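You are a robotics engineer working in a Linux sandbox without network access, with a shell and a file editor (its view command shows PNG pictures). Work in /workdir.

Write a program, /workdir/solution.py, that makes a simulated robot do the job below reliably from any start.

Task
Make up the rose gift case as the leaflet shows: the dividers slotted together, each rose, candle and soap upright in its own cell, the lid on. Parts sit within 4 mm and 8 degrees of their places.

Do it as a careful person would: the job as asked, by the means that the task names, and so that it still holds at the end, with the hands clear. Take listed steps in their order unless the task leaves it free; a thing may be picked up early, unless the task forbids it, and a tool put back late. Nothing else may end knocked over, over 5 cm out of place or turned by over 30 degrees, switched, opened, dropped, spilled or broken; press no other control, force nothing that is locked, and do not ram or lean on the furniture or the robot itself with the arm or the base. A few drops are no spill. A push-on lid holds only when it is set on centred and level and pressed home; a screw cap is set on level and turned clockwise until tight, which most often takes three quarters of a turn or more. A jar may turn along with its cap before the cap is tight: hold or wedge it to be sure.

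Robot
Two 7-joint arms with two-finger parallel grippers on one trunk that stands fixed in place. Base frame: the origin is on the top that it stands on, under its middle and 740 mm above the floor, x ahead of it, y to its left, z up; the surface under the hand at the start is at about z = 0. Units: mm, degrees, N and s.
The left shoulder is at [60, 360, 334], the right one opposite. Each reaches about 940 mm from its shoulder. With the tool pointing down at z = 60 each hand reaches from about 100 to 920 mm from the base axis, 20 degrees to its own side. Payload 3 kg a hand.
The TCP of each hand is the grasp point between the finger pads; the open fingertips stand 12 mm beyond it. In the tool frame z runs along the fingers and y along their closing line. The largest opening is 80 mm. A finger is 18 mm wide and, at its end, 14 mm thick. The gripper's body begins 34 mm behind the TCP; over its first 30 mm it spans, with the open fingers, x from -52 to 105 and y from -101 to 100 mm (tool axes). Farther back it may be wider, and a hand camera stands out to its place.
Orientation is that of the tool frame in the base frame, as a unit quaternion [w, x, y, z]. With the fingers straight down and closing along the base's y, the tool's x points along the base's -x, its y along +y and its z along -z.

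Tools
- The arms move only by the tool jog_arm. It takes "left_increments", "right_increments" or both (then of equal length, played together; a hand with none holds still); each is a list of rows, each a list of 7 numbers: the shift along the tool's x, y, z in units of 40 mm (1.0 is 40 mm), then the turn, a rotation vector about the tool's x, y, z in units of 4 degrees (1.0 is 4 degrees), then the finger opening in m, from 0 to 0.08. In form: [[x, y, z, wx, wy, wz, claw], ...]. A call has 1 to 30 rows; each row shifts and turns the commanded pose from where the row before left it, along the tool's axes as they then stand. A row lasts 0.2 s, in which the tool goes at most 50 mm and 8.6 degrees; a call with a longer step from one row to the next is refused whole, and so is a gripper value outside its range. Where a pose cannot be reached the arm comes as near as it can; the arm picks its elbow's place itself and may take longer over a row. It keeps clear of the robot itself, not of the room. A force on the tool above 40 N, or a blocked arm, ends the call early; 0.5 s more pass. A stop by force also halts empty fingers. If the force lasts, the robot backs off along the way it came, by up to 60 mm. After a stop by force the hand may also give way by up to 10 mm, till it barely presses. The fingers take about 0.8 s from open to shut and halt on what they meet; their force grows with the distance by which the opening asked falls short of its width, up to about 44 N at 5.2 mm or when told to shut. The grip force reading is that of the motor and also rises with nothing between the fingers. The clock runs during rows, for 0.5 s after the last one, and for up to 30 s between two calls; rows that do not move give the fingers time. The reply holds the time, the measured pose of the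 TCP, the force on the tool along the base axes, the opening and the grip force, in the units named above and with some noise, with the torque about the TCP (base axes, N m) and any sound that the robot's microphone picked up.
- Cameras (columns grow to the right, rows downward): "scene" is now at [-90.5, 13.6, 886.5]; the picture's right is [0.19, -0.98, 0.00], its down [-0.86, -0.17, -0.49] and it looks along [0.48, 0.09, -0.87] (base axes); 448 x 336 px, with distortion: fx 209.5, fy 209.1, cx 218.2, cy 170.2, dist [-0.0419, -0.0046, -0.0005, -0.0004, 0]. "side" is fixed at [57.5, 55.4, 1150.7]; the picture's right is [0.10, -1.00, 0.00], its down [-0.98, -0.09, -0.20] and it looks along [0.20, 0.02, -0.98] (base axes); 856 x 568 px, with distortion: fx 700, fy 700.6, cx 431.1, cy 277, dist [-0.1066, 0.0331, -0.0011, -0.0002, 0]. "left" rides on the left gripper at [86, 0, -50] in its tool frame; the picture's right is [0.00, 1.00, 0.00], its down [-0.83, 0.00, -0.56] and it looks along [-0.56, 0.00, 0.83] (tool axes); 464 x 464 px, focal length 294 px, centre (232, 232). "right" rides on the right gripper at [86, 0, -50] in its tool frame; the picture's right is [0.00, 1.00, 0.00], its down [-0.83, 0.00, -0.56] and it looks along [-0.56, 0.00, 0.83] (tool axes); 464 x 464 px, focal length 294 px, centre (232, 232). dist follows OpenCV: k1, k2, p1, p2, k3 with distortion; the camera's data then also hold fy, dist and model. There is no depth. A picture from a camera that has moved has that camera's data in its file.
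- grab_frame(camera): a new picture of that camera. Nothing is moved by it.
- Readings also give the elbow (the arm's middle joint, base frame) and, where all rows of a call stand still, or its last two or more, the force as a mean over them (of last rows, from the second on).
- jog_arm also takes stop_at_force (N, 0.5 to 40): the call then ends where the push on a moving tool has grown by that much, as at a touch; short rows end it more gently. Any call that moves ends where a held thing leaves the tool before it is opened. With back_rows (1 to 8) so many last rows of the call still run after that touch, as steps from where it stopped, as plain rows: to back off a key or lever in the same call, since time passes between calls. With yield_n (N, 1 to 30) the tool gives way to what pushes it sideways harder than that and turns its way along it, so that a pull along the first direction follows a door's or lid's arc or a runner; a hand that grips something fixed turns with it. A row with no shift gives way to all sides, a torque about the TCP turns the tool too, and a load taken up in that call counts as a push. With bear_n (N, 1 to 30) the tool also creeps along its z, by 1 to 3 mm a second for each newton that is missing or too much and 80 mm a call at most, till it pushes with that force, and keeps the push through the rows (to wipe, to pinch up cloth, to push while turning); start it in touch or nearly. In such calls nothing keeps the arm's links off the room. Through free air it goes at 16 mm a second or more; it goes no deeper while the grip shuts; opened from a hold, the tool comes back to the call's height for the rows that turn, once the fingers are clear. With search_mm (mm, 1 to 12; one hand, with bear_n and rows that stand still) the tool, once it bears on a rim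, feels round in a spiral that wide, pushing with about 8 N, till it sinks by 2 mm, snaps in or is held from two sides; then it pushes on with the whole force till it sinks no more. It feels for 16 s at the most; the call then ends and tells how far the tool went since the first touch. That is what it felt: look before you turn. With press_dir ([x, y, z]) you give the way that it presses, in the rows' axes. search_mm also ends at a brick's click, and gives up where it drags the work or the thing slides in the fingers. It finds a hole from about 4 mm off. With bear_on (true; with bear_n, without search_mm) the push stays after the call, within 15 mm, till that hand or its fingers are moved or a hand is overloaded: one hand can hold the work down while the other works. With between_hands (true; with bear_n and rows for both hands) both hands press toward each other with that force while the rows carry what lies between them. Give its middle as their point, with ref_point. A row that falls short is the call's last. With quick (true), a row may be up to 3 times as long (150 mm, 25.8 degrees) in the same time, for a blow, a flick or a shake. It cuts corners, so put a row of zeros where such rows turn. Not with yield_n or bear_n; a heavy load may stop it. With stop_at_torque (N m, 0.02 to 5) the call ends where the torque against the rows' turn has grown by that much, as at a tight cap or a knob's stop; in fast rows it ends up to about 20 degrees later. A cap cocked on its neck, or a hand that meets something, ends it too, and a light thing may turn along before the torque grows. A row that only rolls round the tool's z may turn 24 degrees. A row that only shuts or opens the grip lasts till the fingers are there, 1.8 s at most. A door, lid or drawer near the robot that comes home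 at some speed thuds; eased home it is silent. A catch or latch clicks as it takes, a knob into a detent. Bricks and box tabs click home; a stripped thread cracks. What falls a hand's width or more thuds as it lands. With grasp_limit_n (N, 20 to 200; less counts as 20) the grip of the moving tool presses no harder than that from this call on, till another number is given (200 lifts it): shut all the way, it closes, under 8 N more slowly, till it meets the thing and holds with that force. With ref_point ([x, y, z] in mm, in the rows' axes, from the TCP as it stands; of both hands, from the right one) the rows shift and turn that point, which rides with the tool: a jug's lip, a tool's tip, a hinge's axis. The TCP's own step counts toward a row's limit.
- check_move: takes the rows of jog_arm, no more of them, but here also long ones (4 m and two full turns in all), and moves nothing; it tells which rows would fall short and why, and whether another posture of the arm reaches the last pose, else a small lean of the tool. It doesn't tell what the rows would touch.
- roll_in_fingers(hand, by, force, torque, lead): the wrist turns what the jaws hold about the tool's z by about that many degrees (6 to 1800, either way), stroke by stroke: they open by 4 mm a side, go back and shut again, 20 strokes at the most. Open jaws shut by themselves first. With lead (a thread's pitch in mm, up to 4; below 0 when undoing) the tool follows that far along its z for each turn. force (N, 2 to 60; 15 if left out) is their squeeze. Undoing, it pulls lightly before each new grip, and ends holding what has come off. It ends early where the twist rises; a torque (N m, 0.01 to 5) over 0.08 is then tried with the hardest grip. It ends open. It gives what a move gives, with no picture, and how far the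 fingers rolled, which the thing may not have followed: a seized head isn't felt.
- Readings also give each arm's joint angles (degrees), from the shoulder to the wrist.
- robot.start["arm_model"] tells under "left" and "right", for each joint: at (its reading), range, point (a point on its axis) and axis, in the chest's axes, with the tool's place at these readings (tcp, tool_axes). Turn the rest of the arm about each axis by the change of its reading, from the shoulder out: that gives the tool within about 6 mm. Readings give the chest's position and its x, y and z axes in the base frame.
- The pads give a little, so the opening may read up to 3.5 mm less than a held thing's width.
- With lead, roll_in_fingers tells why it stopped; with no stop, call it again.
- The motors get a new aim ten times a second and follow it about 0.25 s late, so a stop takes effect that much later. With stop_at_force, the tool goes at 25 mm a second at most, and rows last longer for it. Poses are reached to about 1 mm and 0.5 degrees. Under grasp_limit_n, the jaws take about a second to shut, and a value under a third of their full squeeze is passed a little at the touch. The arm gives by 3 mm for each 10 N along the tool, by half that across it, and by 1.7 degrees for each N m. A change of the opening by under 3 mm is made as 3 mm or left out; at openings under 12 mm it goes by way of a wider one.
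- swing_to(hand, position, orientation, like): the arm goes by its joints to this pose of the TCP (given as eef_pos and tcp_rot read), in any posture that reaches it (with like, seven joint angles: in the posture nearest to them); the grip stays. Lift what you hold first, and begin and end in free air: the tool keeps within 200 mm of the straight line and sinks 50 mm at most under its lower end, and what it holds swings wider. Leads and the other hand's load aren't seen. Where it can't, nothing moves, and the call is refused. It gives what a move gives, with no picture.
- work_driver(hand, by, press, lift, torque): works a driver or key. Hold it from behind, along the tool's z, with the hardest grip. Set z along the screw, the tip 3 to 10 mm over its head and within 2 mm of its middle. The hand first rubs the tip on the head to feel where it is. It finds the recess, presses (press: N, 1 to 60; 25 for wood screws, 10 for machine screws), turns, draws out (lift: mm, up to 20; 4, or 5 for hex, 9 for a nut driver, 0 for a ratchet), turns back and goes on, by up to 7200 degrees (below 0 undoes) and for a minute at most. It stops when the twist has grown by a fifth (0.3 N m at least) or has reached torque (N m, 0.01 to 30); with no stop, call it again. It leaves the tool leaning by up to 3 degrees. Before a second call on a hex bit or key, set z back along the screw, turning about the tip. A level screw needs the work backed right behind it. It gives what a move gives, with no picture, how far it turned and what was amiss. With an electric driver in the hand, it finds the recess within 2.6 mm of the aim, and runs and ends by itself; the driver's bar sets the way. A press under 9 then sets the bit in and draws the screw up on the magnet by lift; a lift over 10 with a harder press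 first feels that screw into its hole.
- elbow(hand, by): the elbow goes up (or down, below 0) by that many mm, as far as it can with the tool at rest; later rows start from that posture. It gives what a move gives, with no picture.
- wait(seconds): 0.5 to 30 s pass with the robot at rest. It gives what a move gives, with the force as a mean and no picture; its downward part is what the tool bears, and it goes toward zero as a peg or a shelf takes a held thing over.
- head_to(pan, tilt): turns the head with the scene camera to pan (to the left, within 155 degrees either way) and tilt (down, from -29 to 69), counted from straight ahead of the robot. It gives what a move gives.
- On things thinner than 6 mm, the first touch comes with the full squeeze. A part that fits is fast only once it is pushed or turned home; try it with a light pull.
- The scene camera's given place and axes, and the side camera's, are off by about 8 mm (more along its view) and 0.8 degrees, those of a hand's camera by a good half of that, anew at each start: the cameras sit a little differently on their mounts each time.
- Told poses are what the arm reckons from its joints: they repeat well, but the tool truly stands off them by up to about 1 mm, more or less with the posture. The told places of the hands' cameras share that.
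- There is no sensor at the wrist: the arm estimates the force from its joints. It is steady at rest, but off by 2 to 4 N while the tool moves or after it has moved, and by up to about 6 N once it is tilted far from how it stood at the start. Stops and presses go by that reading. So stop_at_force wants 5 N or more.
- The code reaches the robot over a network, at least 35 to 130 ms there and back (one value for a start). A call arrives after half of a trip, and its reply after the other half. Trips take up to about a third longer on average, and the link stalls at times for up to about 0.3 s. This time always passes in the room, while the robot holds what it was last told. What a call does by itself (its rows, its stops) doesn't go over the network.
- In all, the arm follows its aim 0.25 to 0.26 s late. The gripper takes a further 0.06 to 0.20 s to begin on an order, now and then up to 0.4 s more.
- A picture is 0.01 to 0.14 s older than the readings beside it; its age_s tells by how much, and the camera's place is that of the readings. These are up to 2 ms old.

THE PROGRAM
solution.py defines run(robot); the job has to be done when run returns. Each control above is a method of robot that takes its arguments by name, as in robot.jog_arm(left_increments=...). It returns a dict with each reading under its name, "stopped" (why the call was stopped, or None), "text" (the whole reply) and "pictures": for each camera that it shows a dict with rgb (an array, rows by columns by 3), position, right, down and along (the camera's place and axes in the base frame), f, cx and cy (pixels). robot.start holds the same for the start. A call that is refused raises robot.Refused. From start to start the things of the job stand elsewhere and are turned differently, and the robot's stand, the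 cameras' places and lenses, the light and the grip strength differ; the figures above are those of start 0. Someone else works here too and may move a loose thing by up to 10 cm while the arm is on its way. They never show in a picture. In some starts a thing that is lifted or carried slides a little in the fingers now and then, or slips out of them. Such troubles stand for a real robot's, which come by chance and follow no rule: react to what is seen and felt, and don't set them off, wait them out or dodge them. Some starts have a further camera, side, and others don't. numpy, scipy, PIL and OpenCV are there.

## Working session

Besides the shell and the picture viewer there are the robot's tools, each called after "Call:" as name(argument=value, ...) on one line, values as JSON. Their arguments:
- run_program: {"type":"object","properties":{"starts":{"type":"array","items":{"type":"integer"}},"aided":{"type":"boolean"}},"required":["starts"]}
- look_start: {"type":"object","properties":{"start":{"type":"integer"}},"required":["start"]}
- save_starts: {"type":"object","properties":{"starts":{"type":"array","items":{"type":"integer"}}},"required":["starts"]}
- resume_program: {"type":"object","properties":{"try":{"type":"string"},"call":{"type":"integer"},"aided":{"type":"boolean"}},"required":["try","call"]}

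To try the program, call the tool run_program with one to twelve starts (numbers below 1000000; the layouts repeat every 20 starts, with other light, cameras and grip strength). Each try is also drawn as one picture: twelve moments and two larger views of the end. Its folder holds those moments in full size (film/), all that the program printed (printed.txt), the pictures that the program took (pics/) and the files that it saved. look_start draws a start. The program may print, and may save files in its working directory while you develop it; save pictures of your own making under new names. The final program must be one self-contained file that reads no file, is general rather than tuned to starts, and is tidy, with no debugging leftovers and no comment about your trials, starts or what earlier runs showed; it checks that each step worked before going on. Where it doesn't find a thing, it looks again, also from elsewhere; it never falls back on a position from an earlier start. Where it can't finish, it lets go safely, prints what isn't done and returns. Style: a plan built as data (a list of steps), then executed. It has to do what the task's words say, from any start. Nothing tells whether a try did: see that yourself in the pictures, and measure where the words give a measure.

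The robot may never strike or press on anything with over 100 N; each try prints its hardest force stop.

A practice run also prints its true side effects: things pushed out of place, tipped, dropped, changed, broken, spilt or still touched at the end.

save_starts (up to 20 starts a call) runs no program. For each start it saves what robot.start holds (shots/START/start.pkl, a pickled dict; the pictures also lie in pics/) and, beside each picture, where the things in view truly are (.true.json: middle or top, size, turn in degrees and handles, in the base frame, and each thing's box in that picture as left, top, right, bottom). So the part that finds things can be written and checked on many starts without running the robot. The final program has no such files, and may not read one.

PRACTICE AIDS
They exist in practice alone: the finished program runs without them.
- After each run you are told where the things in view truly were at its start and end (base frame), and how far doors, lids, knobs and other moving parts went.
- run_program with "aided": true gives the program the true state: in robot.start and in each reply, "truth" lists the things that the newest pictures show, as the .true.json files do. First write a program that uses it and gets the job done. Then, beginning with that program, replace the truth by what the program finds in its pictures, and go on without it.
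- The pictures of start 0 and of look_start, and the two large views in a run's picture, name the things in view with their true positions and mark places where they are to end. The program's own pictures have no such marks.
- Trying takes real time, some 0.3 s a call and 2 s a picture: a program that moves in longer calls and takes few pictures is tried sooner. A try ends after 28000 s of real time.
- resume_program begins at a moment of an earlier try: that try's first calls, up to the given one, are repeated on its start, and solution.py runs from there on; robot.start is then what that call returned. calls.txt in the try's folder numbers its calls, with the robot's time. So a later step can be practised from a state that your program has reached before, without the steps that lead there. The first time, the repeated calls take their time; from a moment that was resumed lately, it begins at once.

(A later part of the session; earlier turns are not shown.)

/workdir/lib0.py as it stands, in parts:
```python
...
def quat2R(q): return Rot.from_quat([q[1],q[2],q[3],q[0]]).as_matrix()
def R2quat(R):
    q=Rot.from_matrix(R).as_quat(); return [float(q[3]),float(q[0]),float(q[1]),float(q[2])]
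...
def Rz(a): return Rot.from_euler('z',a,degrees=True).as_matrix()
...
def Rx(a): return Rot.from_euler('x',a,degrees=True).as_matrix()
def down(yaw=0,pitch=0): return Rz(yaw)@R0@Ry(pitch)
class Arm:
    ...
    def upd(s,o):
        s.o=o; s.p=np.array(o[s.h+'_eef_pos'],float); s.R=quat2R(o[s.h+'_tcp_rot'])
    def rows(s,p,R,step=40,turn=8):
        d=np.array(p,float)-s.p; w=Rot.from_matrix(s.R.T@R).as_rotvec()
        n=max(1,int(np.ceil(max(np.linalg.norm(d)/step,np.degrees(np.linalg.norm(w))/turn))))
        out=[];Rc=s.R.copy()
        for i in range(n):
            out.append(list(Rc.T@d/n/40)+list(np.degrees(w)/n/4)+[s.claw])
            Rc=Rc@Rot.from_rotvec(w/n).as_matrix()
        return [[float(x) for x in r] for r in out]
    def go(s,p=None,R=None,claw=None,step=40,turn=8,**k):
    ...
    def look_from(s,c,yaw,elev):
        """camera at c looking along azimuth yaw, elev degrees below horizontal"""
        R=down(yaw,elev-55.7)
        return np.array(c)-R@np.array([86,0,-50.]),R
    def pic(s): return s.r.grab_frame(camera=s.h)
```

View /workdir/v/a.png

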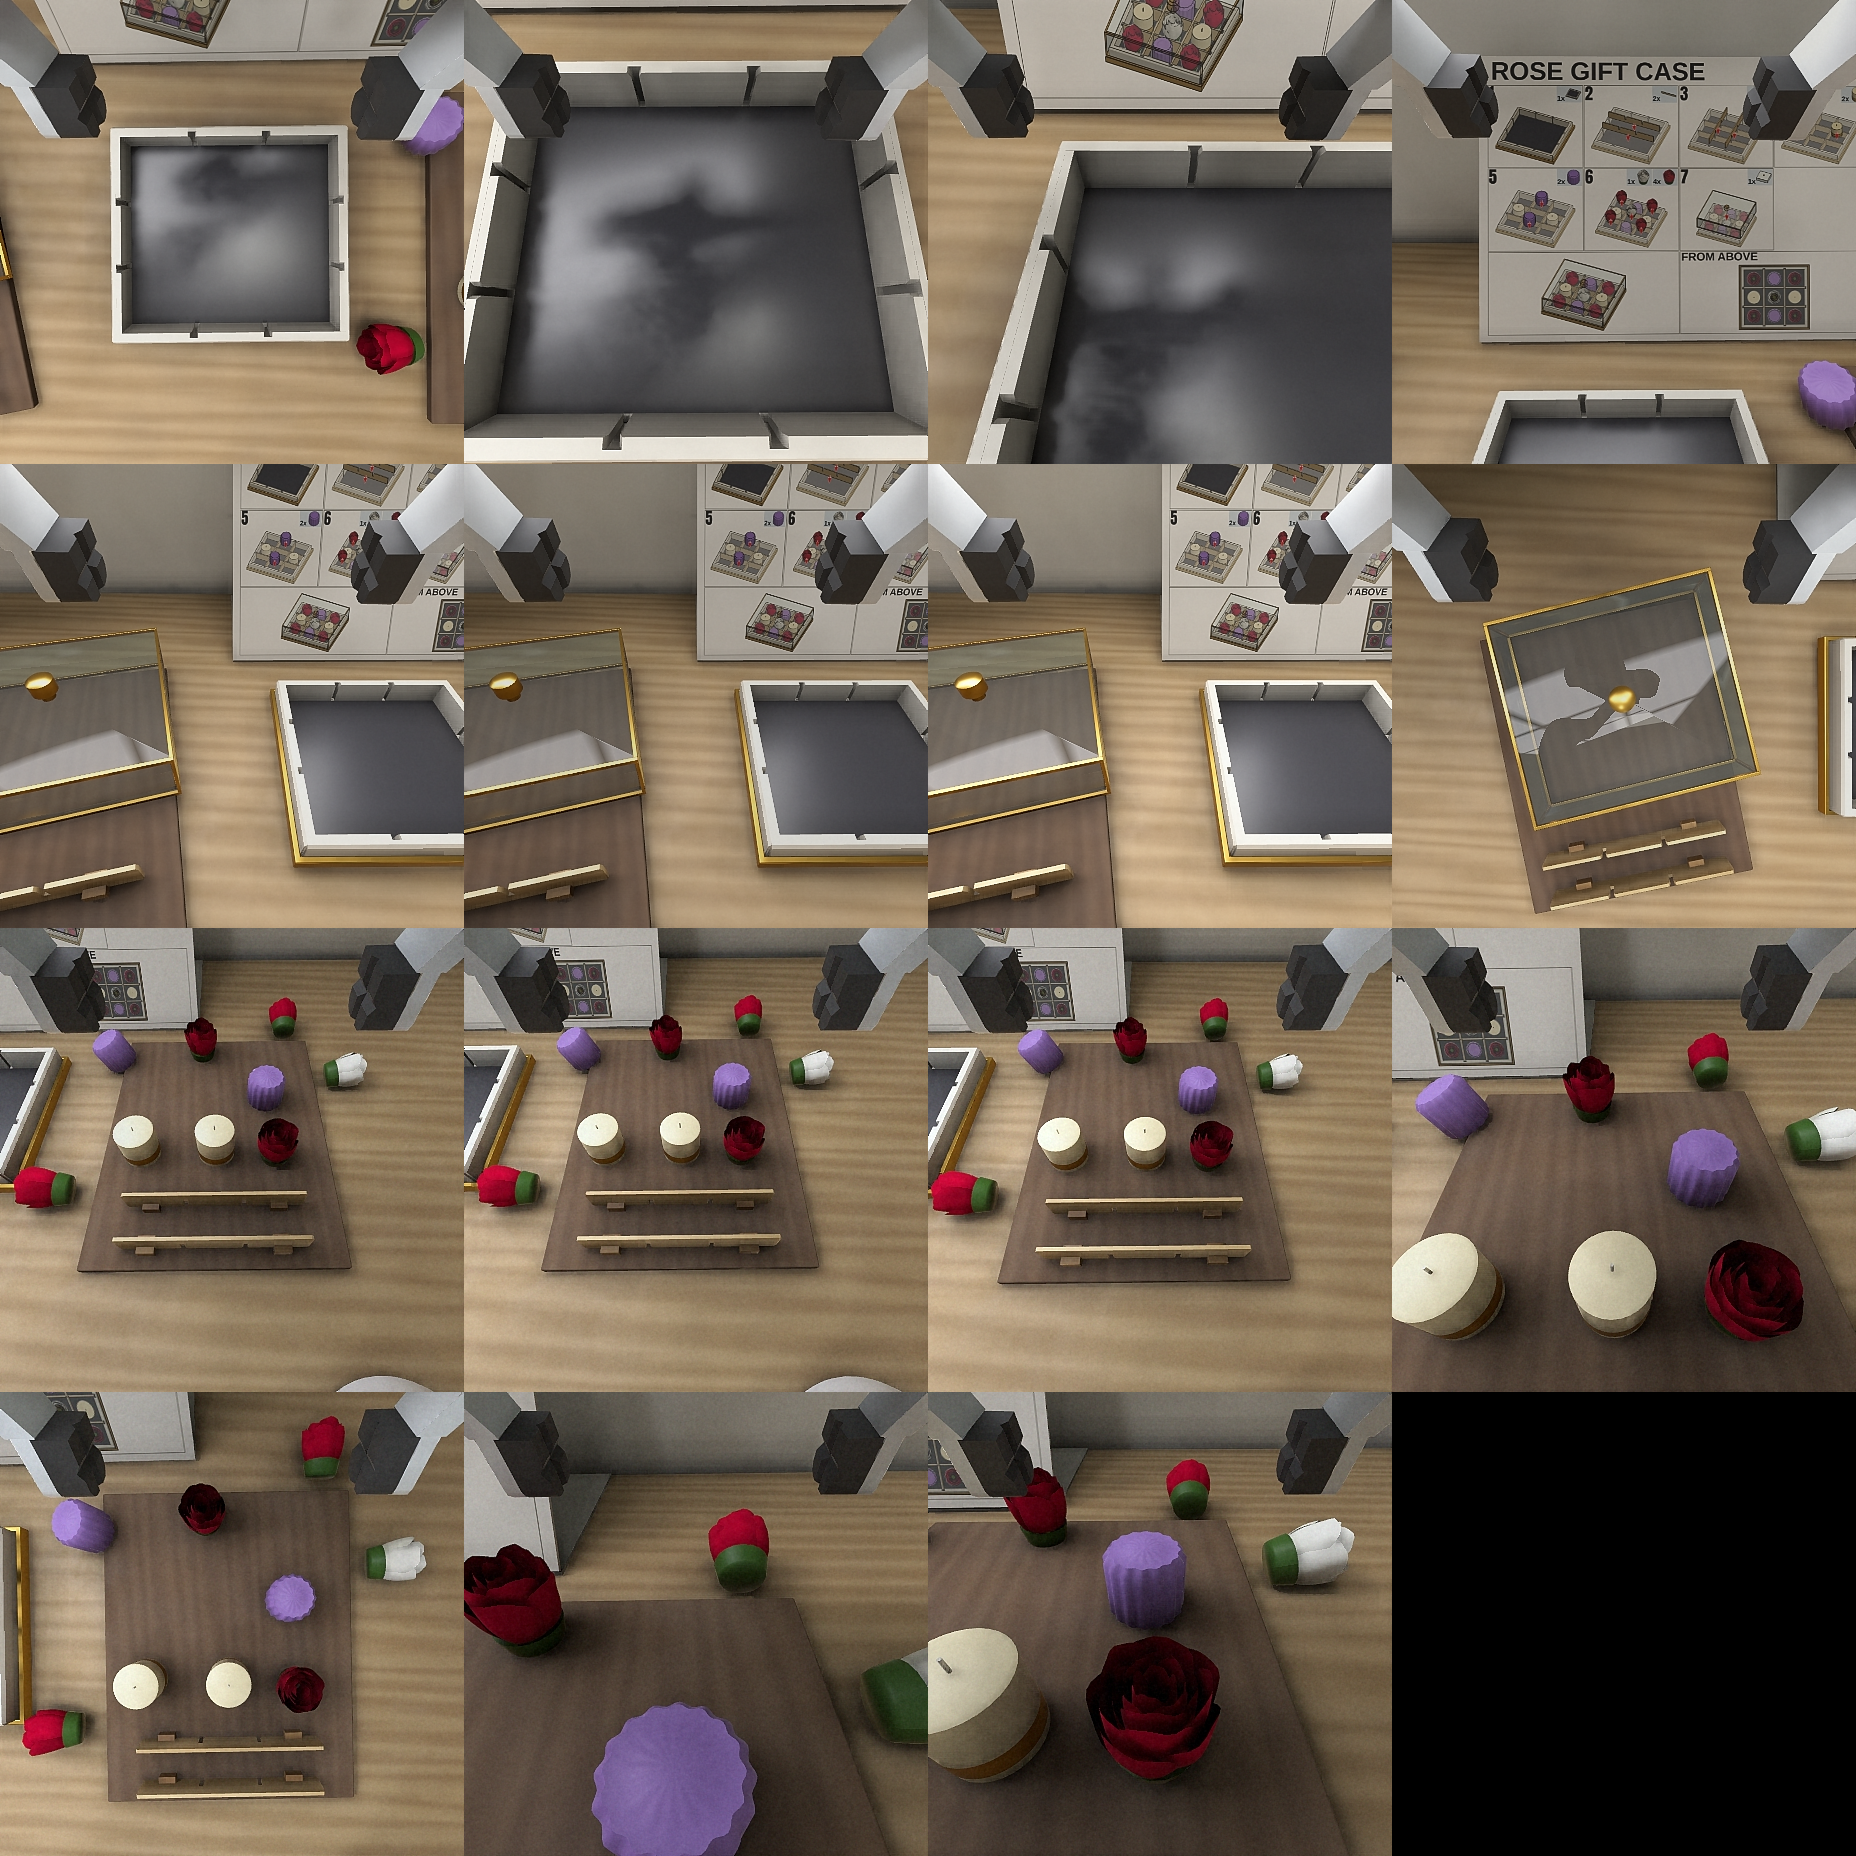

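```bash
cd /workdir; python3 -m pip list 2>/dev/null | head -30; which gcc g++ cc; cat > kin_test.py <<'E'
import numpy as np,pickle
from lib0 import *
DH=[(0,333,0),(0,0,-90),(0,316,90),(82.5,0,90),(-82.5,384,-90),(0,0,90),(88,0,90)]
def fk(q,y0):
    T=np.eye(4);T[:3,3]=[60,y0,1];out=[]
    for (a,d,al),t in zip(DH,q):
        A=np.eye(4);A[:3,:3]=Rx(al)@Rz(t);A[:3,3]=[a,0,0]+Rx(al)@[0,0,d];T=T@A;out.append(T)
    A=np.eye(4);A[:3,:3]=Rz(-45+180);A[2,3]=207
    return out+[T@A]
for s in range(0,20,3):
    d=pickle.load(open(f'shots/{s}/start.pkl','rb'))
    for h,sg in (('left',-1),('right',1)):
        r=np.array(d['arm_model'][h]['at'])
        q=[sg*r[0],r[1],sg*r[2],-r[3],sg*r[4],180-r[5],sg*r[6]+45]
        T=fk(q,-360*sg)
        print(h,np.round(T[-1][:3,3]-d[h+'_eef_pos'],1),np.round(np.degrees(Rot.from_matrix(T[-1][:3,:3].T@quat2R(d[h+'_tcp_rot'])).as_rotvec()),2),np.round(T[3][:3,3]-d[h+'_elbow'],1),d['arm_model'][h]['range'][6])
E
python3 kin_test.py; grep -n "joints allow" runs/003_start1/printed.txt
```

```text
left [ 0.1 -0.1  0.1] [-0.02  0.02 -0.03] [ 0.2 -0.1  0.4] [-209.0, 119.0]
right [-0.2 -0.   0.1] [-0.    0.01  0.01] [ 0.3  0.2 -0.4] [-209.0, 119.0]
left [ 0.  -0.2  0.2] [-0.01  0.   -0.09] [ 0.   0.3 -0.5] [-209.0, 119.0]
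right [-0.3 -0.3  0.1] [-0.01  0.    0.02] [-0.3  0.1 -0.4] [-209.0, 119.0]
left [0.1 0.1 0.1] [-0.01 -0.    0.02] [ 0.4 -0.1 -0.3] [-209.0, 119.0]
right [0.  0.  0.2] [ 0.02 -0.02  0.05] [ 0.3  0.5 -0.1] [-209.0, 119.0]
left [0.  0.1 0. ] [-0.    0.   -0.04] [-0.5  0.4  0.4] [-209.0, 119.0]
right [ 0.   0.2 -0.2] [ 0.01 -0.04 -0.06] [-0.1 -0.4 -0.2] [-209.0, 119.0]
left [ 0.  -0.4  0. ] [ 0.   -0.   -0.09] [ 0.   0.3 -0.3] [-209.0, 119.0]
right [-0.1 -0.2 -0.1] [-0.01 -0.    0.02] [ 0.1 -0.6 -0.5] [-209.0, 119.0]
left [0.1 0.1 0.1] [-0.02  0.01  0.03] [ 0.1 -0.4 -0.1] [-209.0, 119.0]
right [-0.1 -0.1 -0. ] [-0.05  0.   -0.06] [-0.5  0.2 -0.2] [-209.0, 119.0]
left [ 0.1 -0.1  0.2] [ 0.01  0.   -0.01] [-0.4 -0.2 -0.4] [-209.0, 119.0]
right [0.1 0.  0.2] [-0.01  0.06  0.03] [ 0.5 -0.2  0.4] [-209.0, 119.0]
20:left joints allow a turn about the tool's z of: [270.0, -160.0]which: no gcc in (/usr/local/sbin:/usr/local/bin:/usr/sbin:/usr/bin:/sbin:/bin)
which: no g++ in (/usr/local/sbin:/usr/local/bin:/usr/sbin:/usr/bin:/sbin:/bin)
which: no cc in (/usr/local/sbin:/usr/local/bin:/usr/sbin:/usr/bin:/sbin:/bin)
```

```bash
cd /workdir; cat >> lib0.py <<'E'
DH=[(0,334,0),(0,0,-90),(0,316,90),(82.5,0,90),(-82.5,384,-90),(0,0,90),(88,0,90)]
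def rz(t):
    c,s=np.cos(t),np.sin(t);M=np.zeros(np.shape(t)+(3,3));M[...,0,0]=c;M[...,1,1]=c;M[...,0,1]=-s;M[...,1,0]=s;M[...,2,2]=1;return M
RX={a:Rx(a) for a in (0,90,-90)}
def ik(h,p,R,step=4):
    sg=-1 if h=='left' else 1
    S=np.array([60,-360*sg,334.])
    r7=np.arange(-206,117,step)*1.0
    R6=R@rz(-np.radians(sg*r7+180))@RX[-90]
    W=p-207*R[:,2]-88*R6[:,:,0]
    v6=np.einsum('nji,nj->ni',R6,S-W);D2=(v6**2).sum(1)
    a,b=np.hypot(82.5,316),np.hypot(82.5,384)
    c=(a*a+b*b-D2)/(2*a*b);ok=abs(c)<1
    q4=-(np.pi-np.arccos(np.clip(c,-1,1))+np.arctan2(82.5,316)+np.arctan2(82.5,384))
    v4=rz(-q4)@np.array([-82.5,-316,0])-[-82.5,384,0]
    s5=v6[:,2]/v4[:,0];ok&=abs(s5)<1
    out=[]
    for q5 in (np.arcsin(np.clip(s5,-1,1)),np.pi-np.arcsin(np.clip(s5,-1,1))):
        q6=np.arctan2(v4[:,1],v4[:,0]*np.cos(q5))-np.arctan2(v6[:,1],v6[:,0])
        R3=R6@(RX[90]@rz(q4)@RX[-90]@rz(q5)@RX[90]@rz(q6)).transpose(0,2,1)
        for f in (1,-1):
            q2=f*np.arccos(np.clip(R3[:,2,2],-1,1));q1=np.arctan2(f*R3[:,1,2],f*R3[:,0,2]);q3=np.arctan2(f*R3[:,2,1],-f*R3[:,2,0])
            r=np.degrees(np.stack([sg*q1,q2,sg*q3,-q4,sg*q5,np.pi-q6],1))
            r[:,4]=(r[:,4]+180)%360-180;r[:,5]=(r[:,5]+100)%360-100
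            out.append(np.c_[r,r7][ok])
    r=np.vstack(out)
    lo=np.array([-164,-99,-164,6,-164,-33,-209]);hi=np.array([164,99,164,174,164,179,119])
    return r[((r>lo+2)&(r<hi-2)).all(1)]
def swing(s,p,R,like=None):
    q=np.array(s.o[s.h+'_joint angles']);Q=ik(s.h,np.array(p,float),R,1)
    if like is not None:q=np.array(like)
    b=Q[np.argmin(((Q-q)**2).sum(1))]
    t=time.time()
    o=s.r.swing_to(hand=s.h,position=[float(x) for x in p],orientation=R2quat(R),like=[float(x) for x in b]);s.upd(o)
    print('swing',s.h,o['time_s'],round(time.time()-t,1),np.round(s.p-p,1),'want',np.round(b,1),'got',o[s.h+'_joint angles'],o['stopped'])
    return o
Arm.swing=swing
E
python3 -c "
from lib0 import *
d=pickle.load(open('shots/3/start.pkl','rb'))
for h in ('left','right'):
    Q=ik(h,np.array(d[h+'_eef_pos']),quat2R(d[h+'_tcp_rot']),1);q=np.array(d[h+'_joint angles'])
    print(len(Q),q,Q[np.argmin(((Q-q)**2).sum(1))].round(1))
"
cat > e1.py <<'E'
def run(robot):
    L=Arm(robot,'left');Rr=Arm(robot,'right')
    T={}
    for t in robot.start['truth']: T.setdefault(t['name'],[]).append(t)
    c=np.array(T['gift case'][0]['centre'],float)
    o=L.swing([400,200,250],down(0)); print(o['text'])
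    o=Rr.swing(*L.look_from([400,-150,330],90,25)); Rr.pic()
    o=L.swing([400,200,250],down(90)); Rr.pic()
    o=L.swing([400,100,250],down(0)); Rr.pic()
    L.go(claw=0); Rr.pic(); L.pic()
    # commanded or measured?
    for i in range(3):
        o=robot.jog_arm(left_increments=[[0,0,0,0,0,0,0.0]]); print(o['left_eef_pos'])
    for i in range(5):
        o=robot.jog_arm(left_increments=[[0.3/40,0,0,0,0,0,0.0]]); print(o['left_eef_pos'],o['left_width'])
    L.upd(o)
    o=robot.check_move(left_increments=L.rows([216,367,36],down(100),400,400)); print(o)
    o=robot.check_move(left_increments=L.rows([216,367,36],down(-80),400,400)); print(o)
    o=robot.check_move(left_increments=L.rows([256,375,36],down(100),400,400)); print(o)
    o=robot.check_move(left_increments=L.rows([356,175,36],down(0),400,400)); print(o)
    o=Rr.swing([400,-300,330],down(0))
    L.go(claw=80)
    L.go(*L.look_from([c[0],c[1],200],0,90)); L.pic()
    L.go(*L.look_from([c[0]+10,c[1]+30,115],0,50)); L.pic()
    L.go(*L.look_from([c[0]-90,c[1]+40,115],0,50)); L.pic()
    L.go(*L.look_from([c[0],c[1],250],0,90))
    L.go(*L.look_from([c[0],c[1],250],90,90)); L.pic()
    L.go(*L.look_from([c[0],c[1]+20,170],90,35)); L.pic()
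    L.go(*L.look_from([c[0],c[1],250],0,90))
    L.go(*L.look_from([c[0],c[1]+200,250],-90,45)); L.pic()
E
cat lib0.py e1.py > solution.py
```

```text
172 [ 37.7   6.    4.7 115.7  -0.6  58.3  42.6] [ 34.5   6.1   7.9 115.7  -1.   58.2  43. ]
200 [-28.8 -23.5   0.8 144.3   0.4  59.2 -28.3] [-2.820e+01 -2.340e+01  2.000e-01  1.443e+02  1.000e-01  5.920e+01
 -2.800e+01]
```

Call:
run_program(starts=[1], aided=true)

```text
start 1: the program ran to its end; ended at 42 s after 38 calls; force stops 0; side effects: none; picture: runs/004_start1/film.png
truly, at the start (base frame, mm): gift case middle [378.0, 69.0, 16.0], turned -89.0 degrees; long divider middle [216.0, 367.0, 21.0], turned -78.0 degrees; short divider middle [227.0, -233.0, 21.0], turned -90.0 degrees; long divider middle [256.0, 375.0, 21.0], turned -78.0 degrees; short divider middle [267.0, -232.0, 21.0], turned -90.0 degrees; votive candle middle [327.0, -154.0, 28.0], turned -90.0 degrees; votive candle middle [327.0, -232.0, 28.0], turned -90.0 degrees; rose bloom middle [322.0, -293.0, 29.0], turned 83.0 degrees; rose bloom middle [538.0, -321.0, 18.0], turned 89.0 degrees; rose bloom middle [478.0, -211.0, 29.0], turned -105.0 degrees; rose bloom middle [281.0, -71.0, 18.0], turned 1.0 degrees; round soap middle [469.0, -100.0, 24.0], turned 111.0 degrees; round soap middle [401.0, -288.0, 27.0], turned -1.0 degrees; rose bloom middle [436.0, -385.0, 18.0], turned 178.0 degrees; clear case lid middle [405.0, 388.0, 48.0], turned -76.0 degrees; gift case leaflet middle [633.0, 10.0, 133.0], turned -89.0 degrees
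truly, at the end (base frame, mm): gift case middle [378.0, 69.0, 16.0], turned -89.0 degrees; long divider middle [216.0, 367.0, 21.0], turned -78.0 degrees; short divider middle [227.0, -233.0, 21.0], turned -90.0 degrees; long divider middle [256.0, 375.0, 21.0], turned -78.0 degrees; short divider middle [267.0, -232.0, 21.0], turned -90.0 degrees; votive candle middle [327.0, -154.0, 28.0], turned -90.0 degrees; votive candle middle [327.0, -232.0, 28.0], turned -90.0 degrees; rose bloom middle [322.0, -293.0, 29.0], turned 83.0 degrees; rose bloom middle [538.0, -321.0, 18.0], turned 89.0 degrees; rose bloom middle [478.0, -211.0, 29.0], turned -105.0 degrees; rose bloom middle [281.0, -71.0, 18.0], turned 1.0 degrees; round soap middle [469.0, -100.0, 24.0], turned 111.0 degrees; round soap middle [401.0, -288.0, 27.0], turned -1.0 degrees; rose bloom middle [436.0, -385.0, 18.0], turned 178.0 degrees; clear case lid middle [405.0, 388.0, 48.0], turned -76.0 degrees; gift case parts board middle [344.0, 394.0, 9.0], turned -78.0 degrees
 'yaw': 89.0, 'tilt': 78, 'foot_top_z': [-6.0, 43.0]}, {'name': 'rose bloom', 'centre': [478.0, -211.0, 29.0], 'size': [41.0, 40.0, 42.0], 'yaw': -105.0, 'tilt': 0, 'foot_top_z': [8.0, 50.0]}, {'name': 'rose bloom', 'centre': [281.0, -71.0, 18.0], 'size': [41.0, 40.0, 42.0], 'yaw': 1.0, 'tilt': 78, 'foot_top_z': [-6.0, 42.0]}, {'name': 'round soap', 'centre': [469.0, -100.0, 24.0], 'size': [41.0, 40.0, 38.0], 'yaw': 111.0, 'tilt': 21, 'foot_top_z': [-3.0, 51.0]}, {'name': 'round soap', 'centre': [401.0, -288.0, 27.0], 'size': [41.0, 40.0, 38.0], 'yaw': -1.0, 'tilt': 0, 'foot_top_z': [8.0, 46.0]}, {'name': 'rose bloom', 'centre': [436.0, -385.0, 18.0], 'size': [41.0, 40.0, 42.0], 'yaw': 178.0, 'tilt': 78, 'foot_top_z': [-13.0, 48.0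]}, {'name': 'clear case lid', 'centre': [405.0, 388.0, 48.0], 'size': [206.0, 188.0, 80.0], 'yaw': -76.0, 'tilt': 0, 'foot_top_z': [8.0, 88.0]}, {'name': 'gift case leaflet', 'centre': [633.0, 10.0, 133.0], 'size': [420.0, 193.0, 265.0], 'yaw': -89.0, 'tilt': 0, 'foot_top_z': [0.0, 265.0]}], 'pictures': {}}
swing right 21.7 2.7 [-0.1 -0.3 -0.2] want [ -4.8 -37.7  13.7 153.4   9.3  63.9   2. ] got [-3.4, -37.6, 12.4, 153.5, 8.5, 63.7, 2.6] None
left t 23.3 to [398.5  99.9 249.5] err [ 0.   0.  -0.1] 0.0 F [2.3, 1.4, -0.1] w 79.6 0.2 q [5.9, -16.4, 31.8, 147.2, 11.6, 47.4, 28.9] None []
left t 24.9 to [420.9  69.  110.2] err [ 0.  -0.3  0.6] 0.36 F [0.9, 1.3, -0.4] w 79.6 0.0 q [2.9, 25.8, 30.4, 122.8, 6.2, 64.0, 29.5] None []
left t 26.7 to [478.5  99.   73.8] err [-0.   0.4 -0.1] 0.52 F [1.2, -1.3, 0.5] w 79.6 0.0 q [16.2, 19.7, 13.1, 140.3, -23.6, 16.9, 51.0] None []
left t 28.1 to [378.5 109.   73.8] err [-0.3  0.3  0.4] 0.31 F [3.0, -0.6, -0.6] w 79.6 0.2 q [24.4, 10.7, 9.2, 155.8, -30.8, 10.0, 63.4] None []
left t 30.1 to [420.9  69.  160.2] err [ 0.2 -0.9 -0.2] 0.22 F [1.3, 3.5, -0.1] w 79.6 0.0 q [6.3, 18.8, 26.9, 122.4, 10.7, 70.2, 27.7] None []
left t 33.1 to [378.  111.9 160.2] err [-0.3  0.6 -0.7] 0.09 F [2.0, 1.3, -1.0] w 79.6 0.0 q [6.3, -7.6, 28.8, 158.1, 79.2, 31.5, 54.3] None []
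left t 35.3 to [378.  187.1 153.6] err [ 0.4 -0.   0.9] 0.36 F [3.5, 0.6, -0.8] w 79.6 0.1 q [-38.3, -23.8, 77.9, 155.2, 9.4, 43.1, 118.5] None []
left t 38.6 to [420.9  69.  160.2] err [-0.1 -0.4 -1.2] 0.18 F [1.9, 1.2, -2.0] w 79.6 0.0 q [-28.1, 35.0, 63.4, 122.5, -10.8, 70.1, 44.8] None []
left t 41.9 to [378.  175.2 216.8] err [-0.2 -0.3  1.3] 0.25 F [-0.3, 1.6, -1.2] w 79.6 0.0 q [-91.0, 52.0, 110.4, 159.2, -52.2, 51.7, -26.0] None []
```

```bash
cd /workdir; cat > mont.py <<'E'
import cv2,numpy as np,glob,sys
def mont(fs,out='v/a.png',cols=4,scale=1,rot=False,lab=None):
    ims=[cv2.imread(f) if isinstance(f,str) else f for f in fs]
    ims=[cv2.rotate(i,cv2.ROTATE_180) if rot else i for i in ims]
    H,W=ims[0].shape[:2]
    ims=[cv2.resize(i,(int(W*scale),int(H*scale)),interpolation=cv2.INTER_AREA if scale<1 else cv2.INTER_CUBIC) for i in ims]
    for k,(i,f) in enumerate(zip(ims,fs)):
        t=lab[k] if lab else (f.split('/')[-1][:-4] if isinstance(f,str) else '')
        cv2.putText(i,t,(4,14),0,0.45,(255,255,0),1)
    cols=min(cols,len(ims))
    ims+=[np.zeros_like(ims[0])]*(-len(ims)%cols)
    cv2.imwrite(out,np.vstack([np.hstack(ims[r:r+cols]) for r in range(0,len(ims),cols)]))
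if __name__=='__main__':
    run=glob.glob(f'runs/{sys.argv[1]}*')[0]
    fs=[f for f in sorted(glob.glob(run+'/pics/*.png')) if '/000' not in f and 'scene' not in f and 'side' not in f]
    if len(sys.argv)>2:
        a,b=int(sys.argv[2]),int(sys.argv[3]); fs=[f for f in fs if a<=int(f.split('/')[-1].split('_')[0])<=b]
    mont(fs,rot=True,scale=float(sys.argv[4]) if len(sys.argv)>4 else 1,cols=int(sys.argv[5]) if len(sys.argv)>5 else 4)
E
python3 mont.py 004; grep -v "^left_\|^right_" runs/004_start1/printed.txt | cut -c1-700 | head -32
```

```text
swing left 1.4 1.6 [-0.2 -0.5  0.3] want [  6.5 -24.8  19.4 156.   10.8  48.   17. ] got [5.6, -25.0, 20.4, 156.0, 11.5, 48.1, 16.3] None
time_s: 1.4
chest position: [0.0, -0.0, 334.1]
chest axes: [[1.0, 0.0001, 0.0], [-0.0001, 1.0, 0.0], [0.0, 0.0, 1.0]]
head pan, tilt: [9.6, 60.7]
swing right 4.1 2.7 [-0.2  0.1  0.6] want [ 41.2 -22.4  -4.1 148.2  36.1  40.4 -78. ] got [39.7, -22.4, -2.6, 148.2, 36.7, 40.6, -78.3] None
swing left 7.0 2.6 [-0.1 -0.3  0.2] want [-11.3 -29.   37.7 155.3  22.6  50.6  98. ] got [-11.4, -29.0, 37.8, 155.2, 22.5, 50.8, 98.2] None
swing left 9.6 1.7 [-0.6  0.  -0.3] want [  3.7 -16.6  33.9 147.   12.5  47.6  28. ] got [5.9, -16.3, 31.8, 147.1, 11.4, 47.4, 28.7] None
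left t 11.3 to [399.4 100.  249.7] err [0.1 0.2 0. ] 0.23 F [2.2, 1.2, 0.7] w 0.0 29.0 q [5.8, -16.3, 31.8, 147.1, 11.5, 47.4, 28.8] None []
[399.5, 100.2, 249.7]
[399.5, 100.2, 249.7]
[399.5, 100.2, 249.7]
[399.5, 100.2, 249.7] 0.0
[399.5, 100.2, 249.7] 0.0
[399.5, 100.2, 249.7] 0.0
[398.4, 99.9, 249.5] 0.0
[398.5, 99.9, 249.5] 0.0
{'stopped': None, 'text': 'left hand would fall short: row 1 (row 1: joint 4 at its end (1 is at the shoulder); short by 170.0 mm and 44.0 degrees; no clear posture reaches the last pose from here)', 'left hand would fall short': 'row 1 (row 1: joint 4 at its end (1 is at the shoulder); short by 170.0 mm and 44.0 degrees; no clear posture reaches the last pose from here)', 'truth': [{'name': 'gift case', 'centre': [378.0, 69.0, 16.0], 'size': [208.0, 190.0, 31.0], 'yaw': -89.0, 'tilt': 0, 'foot_top_z': [0.0, 31.0]}, {'name': 'long divider', 'centre': [216.0, 367.0, 21.0], 'size': [186.0, 3.0, 26.0], 'yaw': -78.0, 'tilt': 0, 'foot_top_z': [8.0, 34.0]}, {'name': 'short divider', 'centre': [227
{'stopped': None, 'text': 'left hand would fall short: row 1 (row 1: joint 4 at its end (1 is at the shoulder); short by 170.0 mm and 35.0 degrees; no clear posture reaches the last pose from here)', 'left hand would fall short': 'row 1 (row 1: joint 4 at its end (1 is at the shoulder); short by 170.0 mm and 35.0 degrees; no clear posture reaches the last pose from here)', 'truth': [{'name': 'gift case', 'centre': [378.0, 69.0, 16.0], 'size': [208.0, 190.0, 31.0], 'yaw': -89.0, 'tilt': 0, 'foot_top_z': [0.0, 31.0]}, {'name': 'long divider', 'centre': [216.0, 367.0, 21.0], 'size': [186.0, 3.0, 26.0], 'yaw': -78.0, 'tilt': 0, 'foot_top_z': [8.0, 34.0]}, {'name': 'short divider', 'centre': [227
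{'stopped': None, 'text': "left hand would fall short: row 1 (row 1: the arm would meet the robot's body; short by 131.0 mm and 34.0 degrees; no clear posture reaches the last pose from here; it does with the tool turned by [-12.0, 9.0, 0.0] degrees about the base axes)", 'left hand would fall short': "row 1 (row 1: the arm would meet the robot's body; short by 131.0 mm and 34.0 degrees; no clear posture reaches the last pose from here; it does with the tool turned by [-12.0, 9.0, 0.0] degrees about the base axes)", 'truth': [{'name': 'gift case', 'centre': [378.0, 69.0, 16.0], 'size': [208.0, 190.0, 31.0], 'yaw': -89.0, 'tilt': 0, 'foot_top_z': [0.0, 31.0]}, {'name': 'long divider', 'centre
{'stopped': None, 'text': 'every row is in reach', 'every row is in reach': '', 'truth': [{'name': 'gift case', 'centre': [378.0, 69.0, 16.0], 'size': [208.0, 190.0, 31.0], 'yaw': -89.0, 'tilt': 0, 'foot_top_z': [0.0, 31.0]}, {'name': 'long divider', 'centre': [216.0, 367.0, 21.0], 'size': [186.0, 3.0, 26.0], 'yaw': -78.0, 'tilt': 0, 'foot_top_z': [8.0, 34.0]}, {'name': 'short divider', 'centre': [227.0, -233.0, 21.0], 'size': [168.0, 3.0, 26.0], 'yaw': -90.0, 'tilt': 0, 'foot_top_z': [8.0, 34.0]}, {'name': 'long divider', 'centre': [256.0, 375.0, 21.0], 'size': [186.0, 3.0, 26.0], 'yaw': -78.0, 'tilt': 0, 'foot_top_z': [8.0, 34.0]}, {'name': 'short divider', 'centre': [267.0, -232.0, 21.0],
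swing right 21.7 2.7 [-0.1 -0.3 -0.2] want [ -4.8 -37.7  13.7 153.4   9.3  63.9   2. ] got [-3.4, -37.6, 12.4, 153.5, 8.5, 63.7, 2.6] None
left t 23.3 to [398.5  99.9 249.5] err [ 0.   0.  -0.1] 0.0 F [2.3, 1.4, -0.1] w 79.6 0.2 q [5.9, -16.4, 31.8, 147.2, 11.6, 47.4, 28.9] None []
left t 24.9 to [420.9  69.  110.2] err [ 0.  -0.3  0.6] 0.36 F [0.9, 1.3, -0.4] w 79.6 0.0 q [2.9, 25.8, 30.4, 122.8, 6.2, 64.0, 29.5] None []
left t 26.7 to [478.5  99.   73.8] err [-0.   0.4 -0.1] 0.52 F [1.2, -1.3, 0.5] w 79.6 0.0 q [16.2, 19.7, 13.1, 140.3, -23.6, 16.9, 51.0] None []
left t 28.1 to [378.5 109.   73.8] err [-0.3  0.3  0.4] 0.31 F [3.0, -0.6, -0.6] w 79.6 0.2 q [24.4, 10.7, 9.2, 155.8, -30.8, 10.0, 63.4] None []
left t 30.1 to [420.9  69.  160.2] err [ 0.2 -0.9 -0.2] 0.22 F [1.3, 3.5, -0.1] w 79.6 0.0 q [6.3, 18.8, 26.9, 122.4, 10.7, 70.2, 27.7] None []
left t 33.1 to [378.  111.9 160.2] err [-0.3  0.6 -0.7] 0.09 F [2.0, 1.3, -1.0] w 79.6 0.0 q [6.3, -7.6, 28.8, 158.1, 79.2, 31.5, 54.3] None []
left t 35.3 to [378.  187.1 153.6] err [ 0.4 -0.   0.9] 0.36 F [3.5, 0.6, -0.8] w 79.6 0.1 q [-38.3, -23.8, 77.9, 155.2, 9.4, 43.1, 118.5] None []
left t 38.6 to [420.9  69.  160.2] err [-0.1 -0.4 -1.2] 0.18 F [1.9, 1.2, -2.0] w 79.6 0.0 q [-28.1, 35.0, 63.4, 122.5, -10.8, 70.1, 44.8] None []
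left t 41.9 to [378.  175.2 216.8] err [-0.2 -0.3  1.3] 0.25 F [-0.3, 1.6, -1.2] w 79.6 0.0 q [-91.0, 52.0, 110.4, 159.2, -52.2, 51.7, -26.0] None []
```

View /workdir/v/a.png

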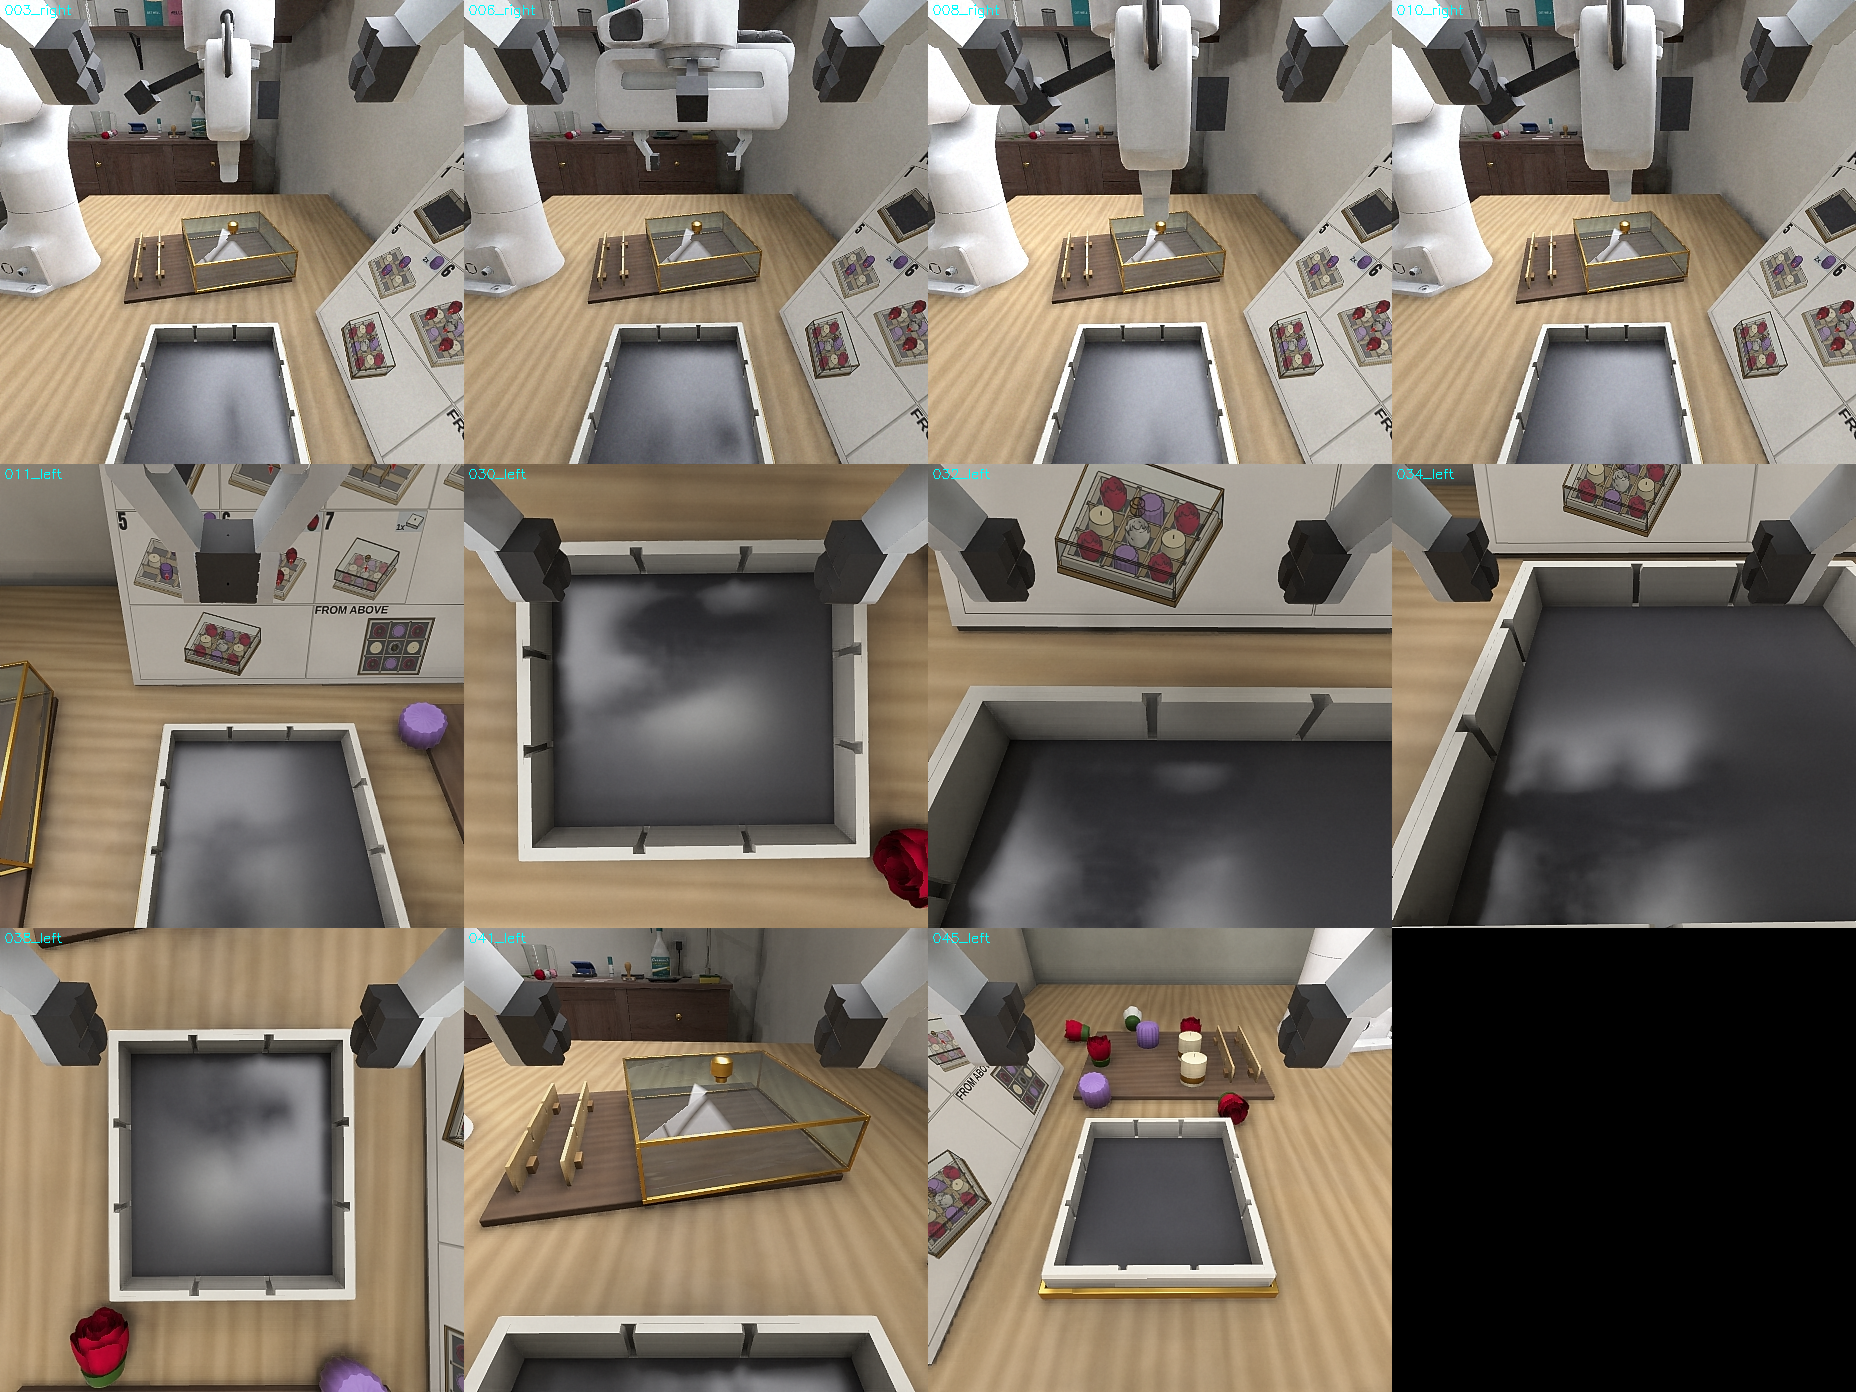

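```bash
cd /workdir; python3 -c "
from mont import *
def crop(f,x,y,w=116):
    i=cv2.rotate(cv2.imread(f),cv2.ROTATE_180); return cv2.resize(i[y:y+w,x:x+w],(464,464),interpolation=cv2.INTER_CUBIC)
r='runs/004_start1/pics/'
mont([crop(r+'032_left.png',170,190),crop(r+'034_left.png',20,220),crop(r+'041_left.png',110,348),crop(r+'041_left.png',30,150),crop(r+'041_left.png',200,100),crop(r+'045_left.png',100,290)],cols=3)
"
```

```text
(no output)
```

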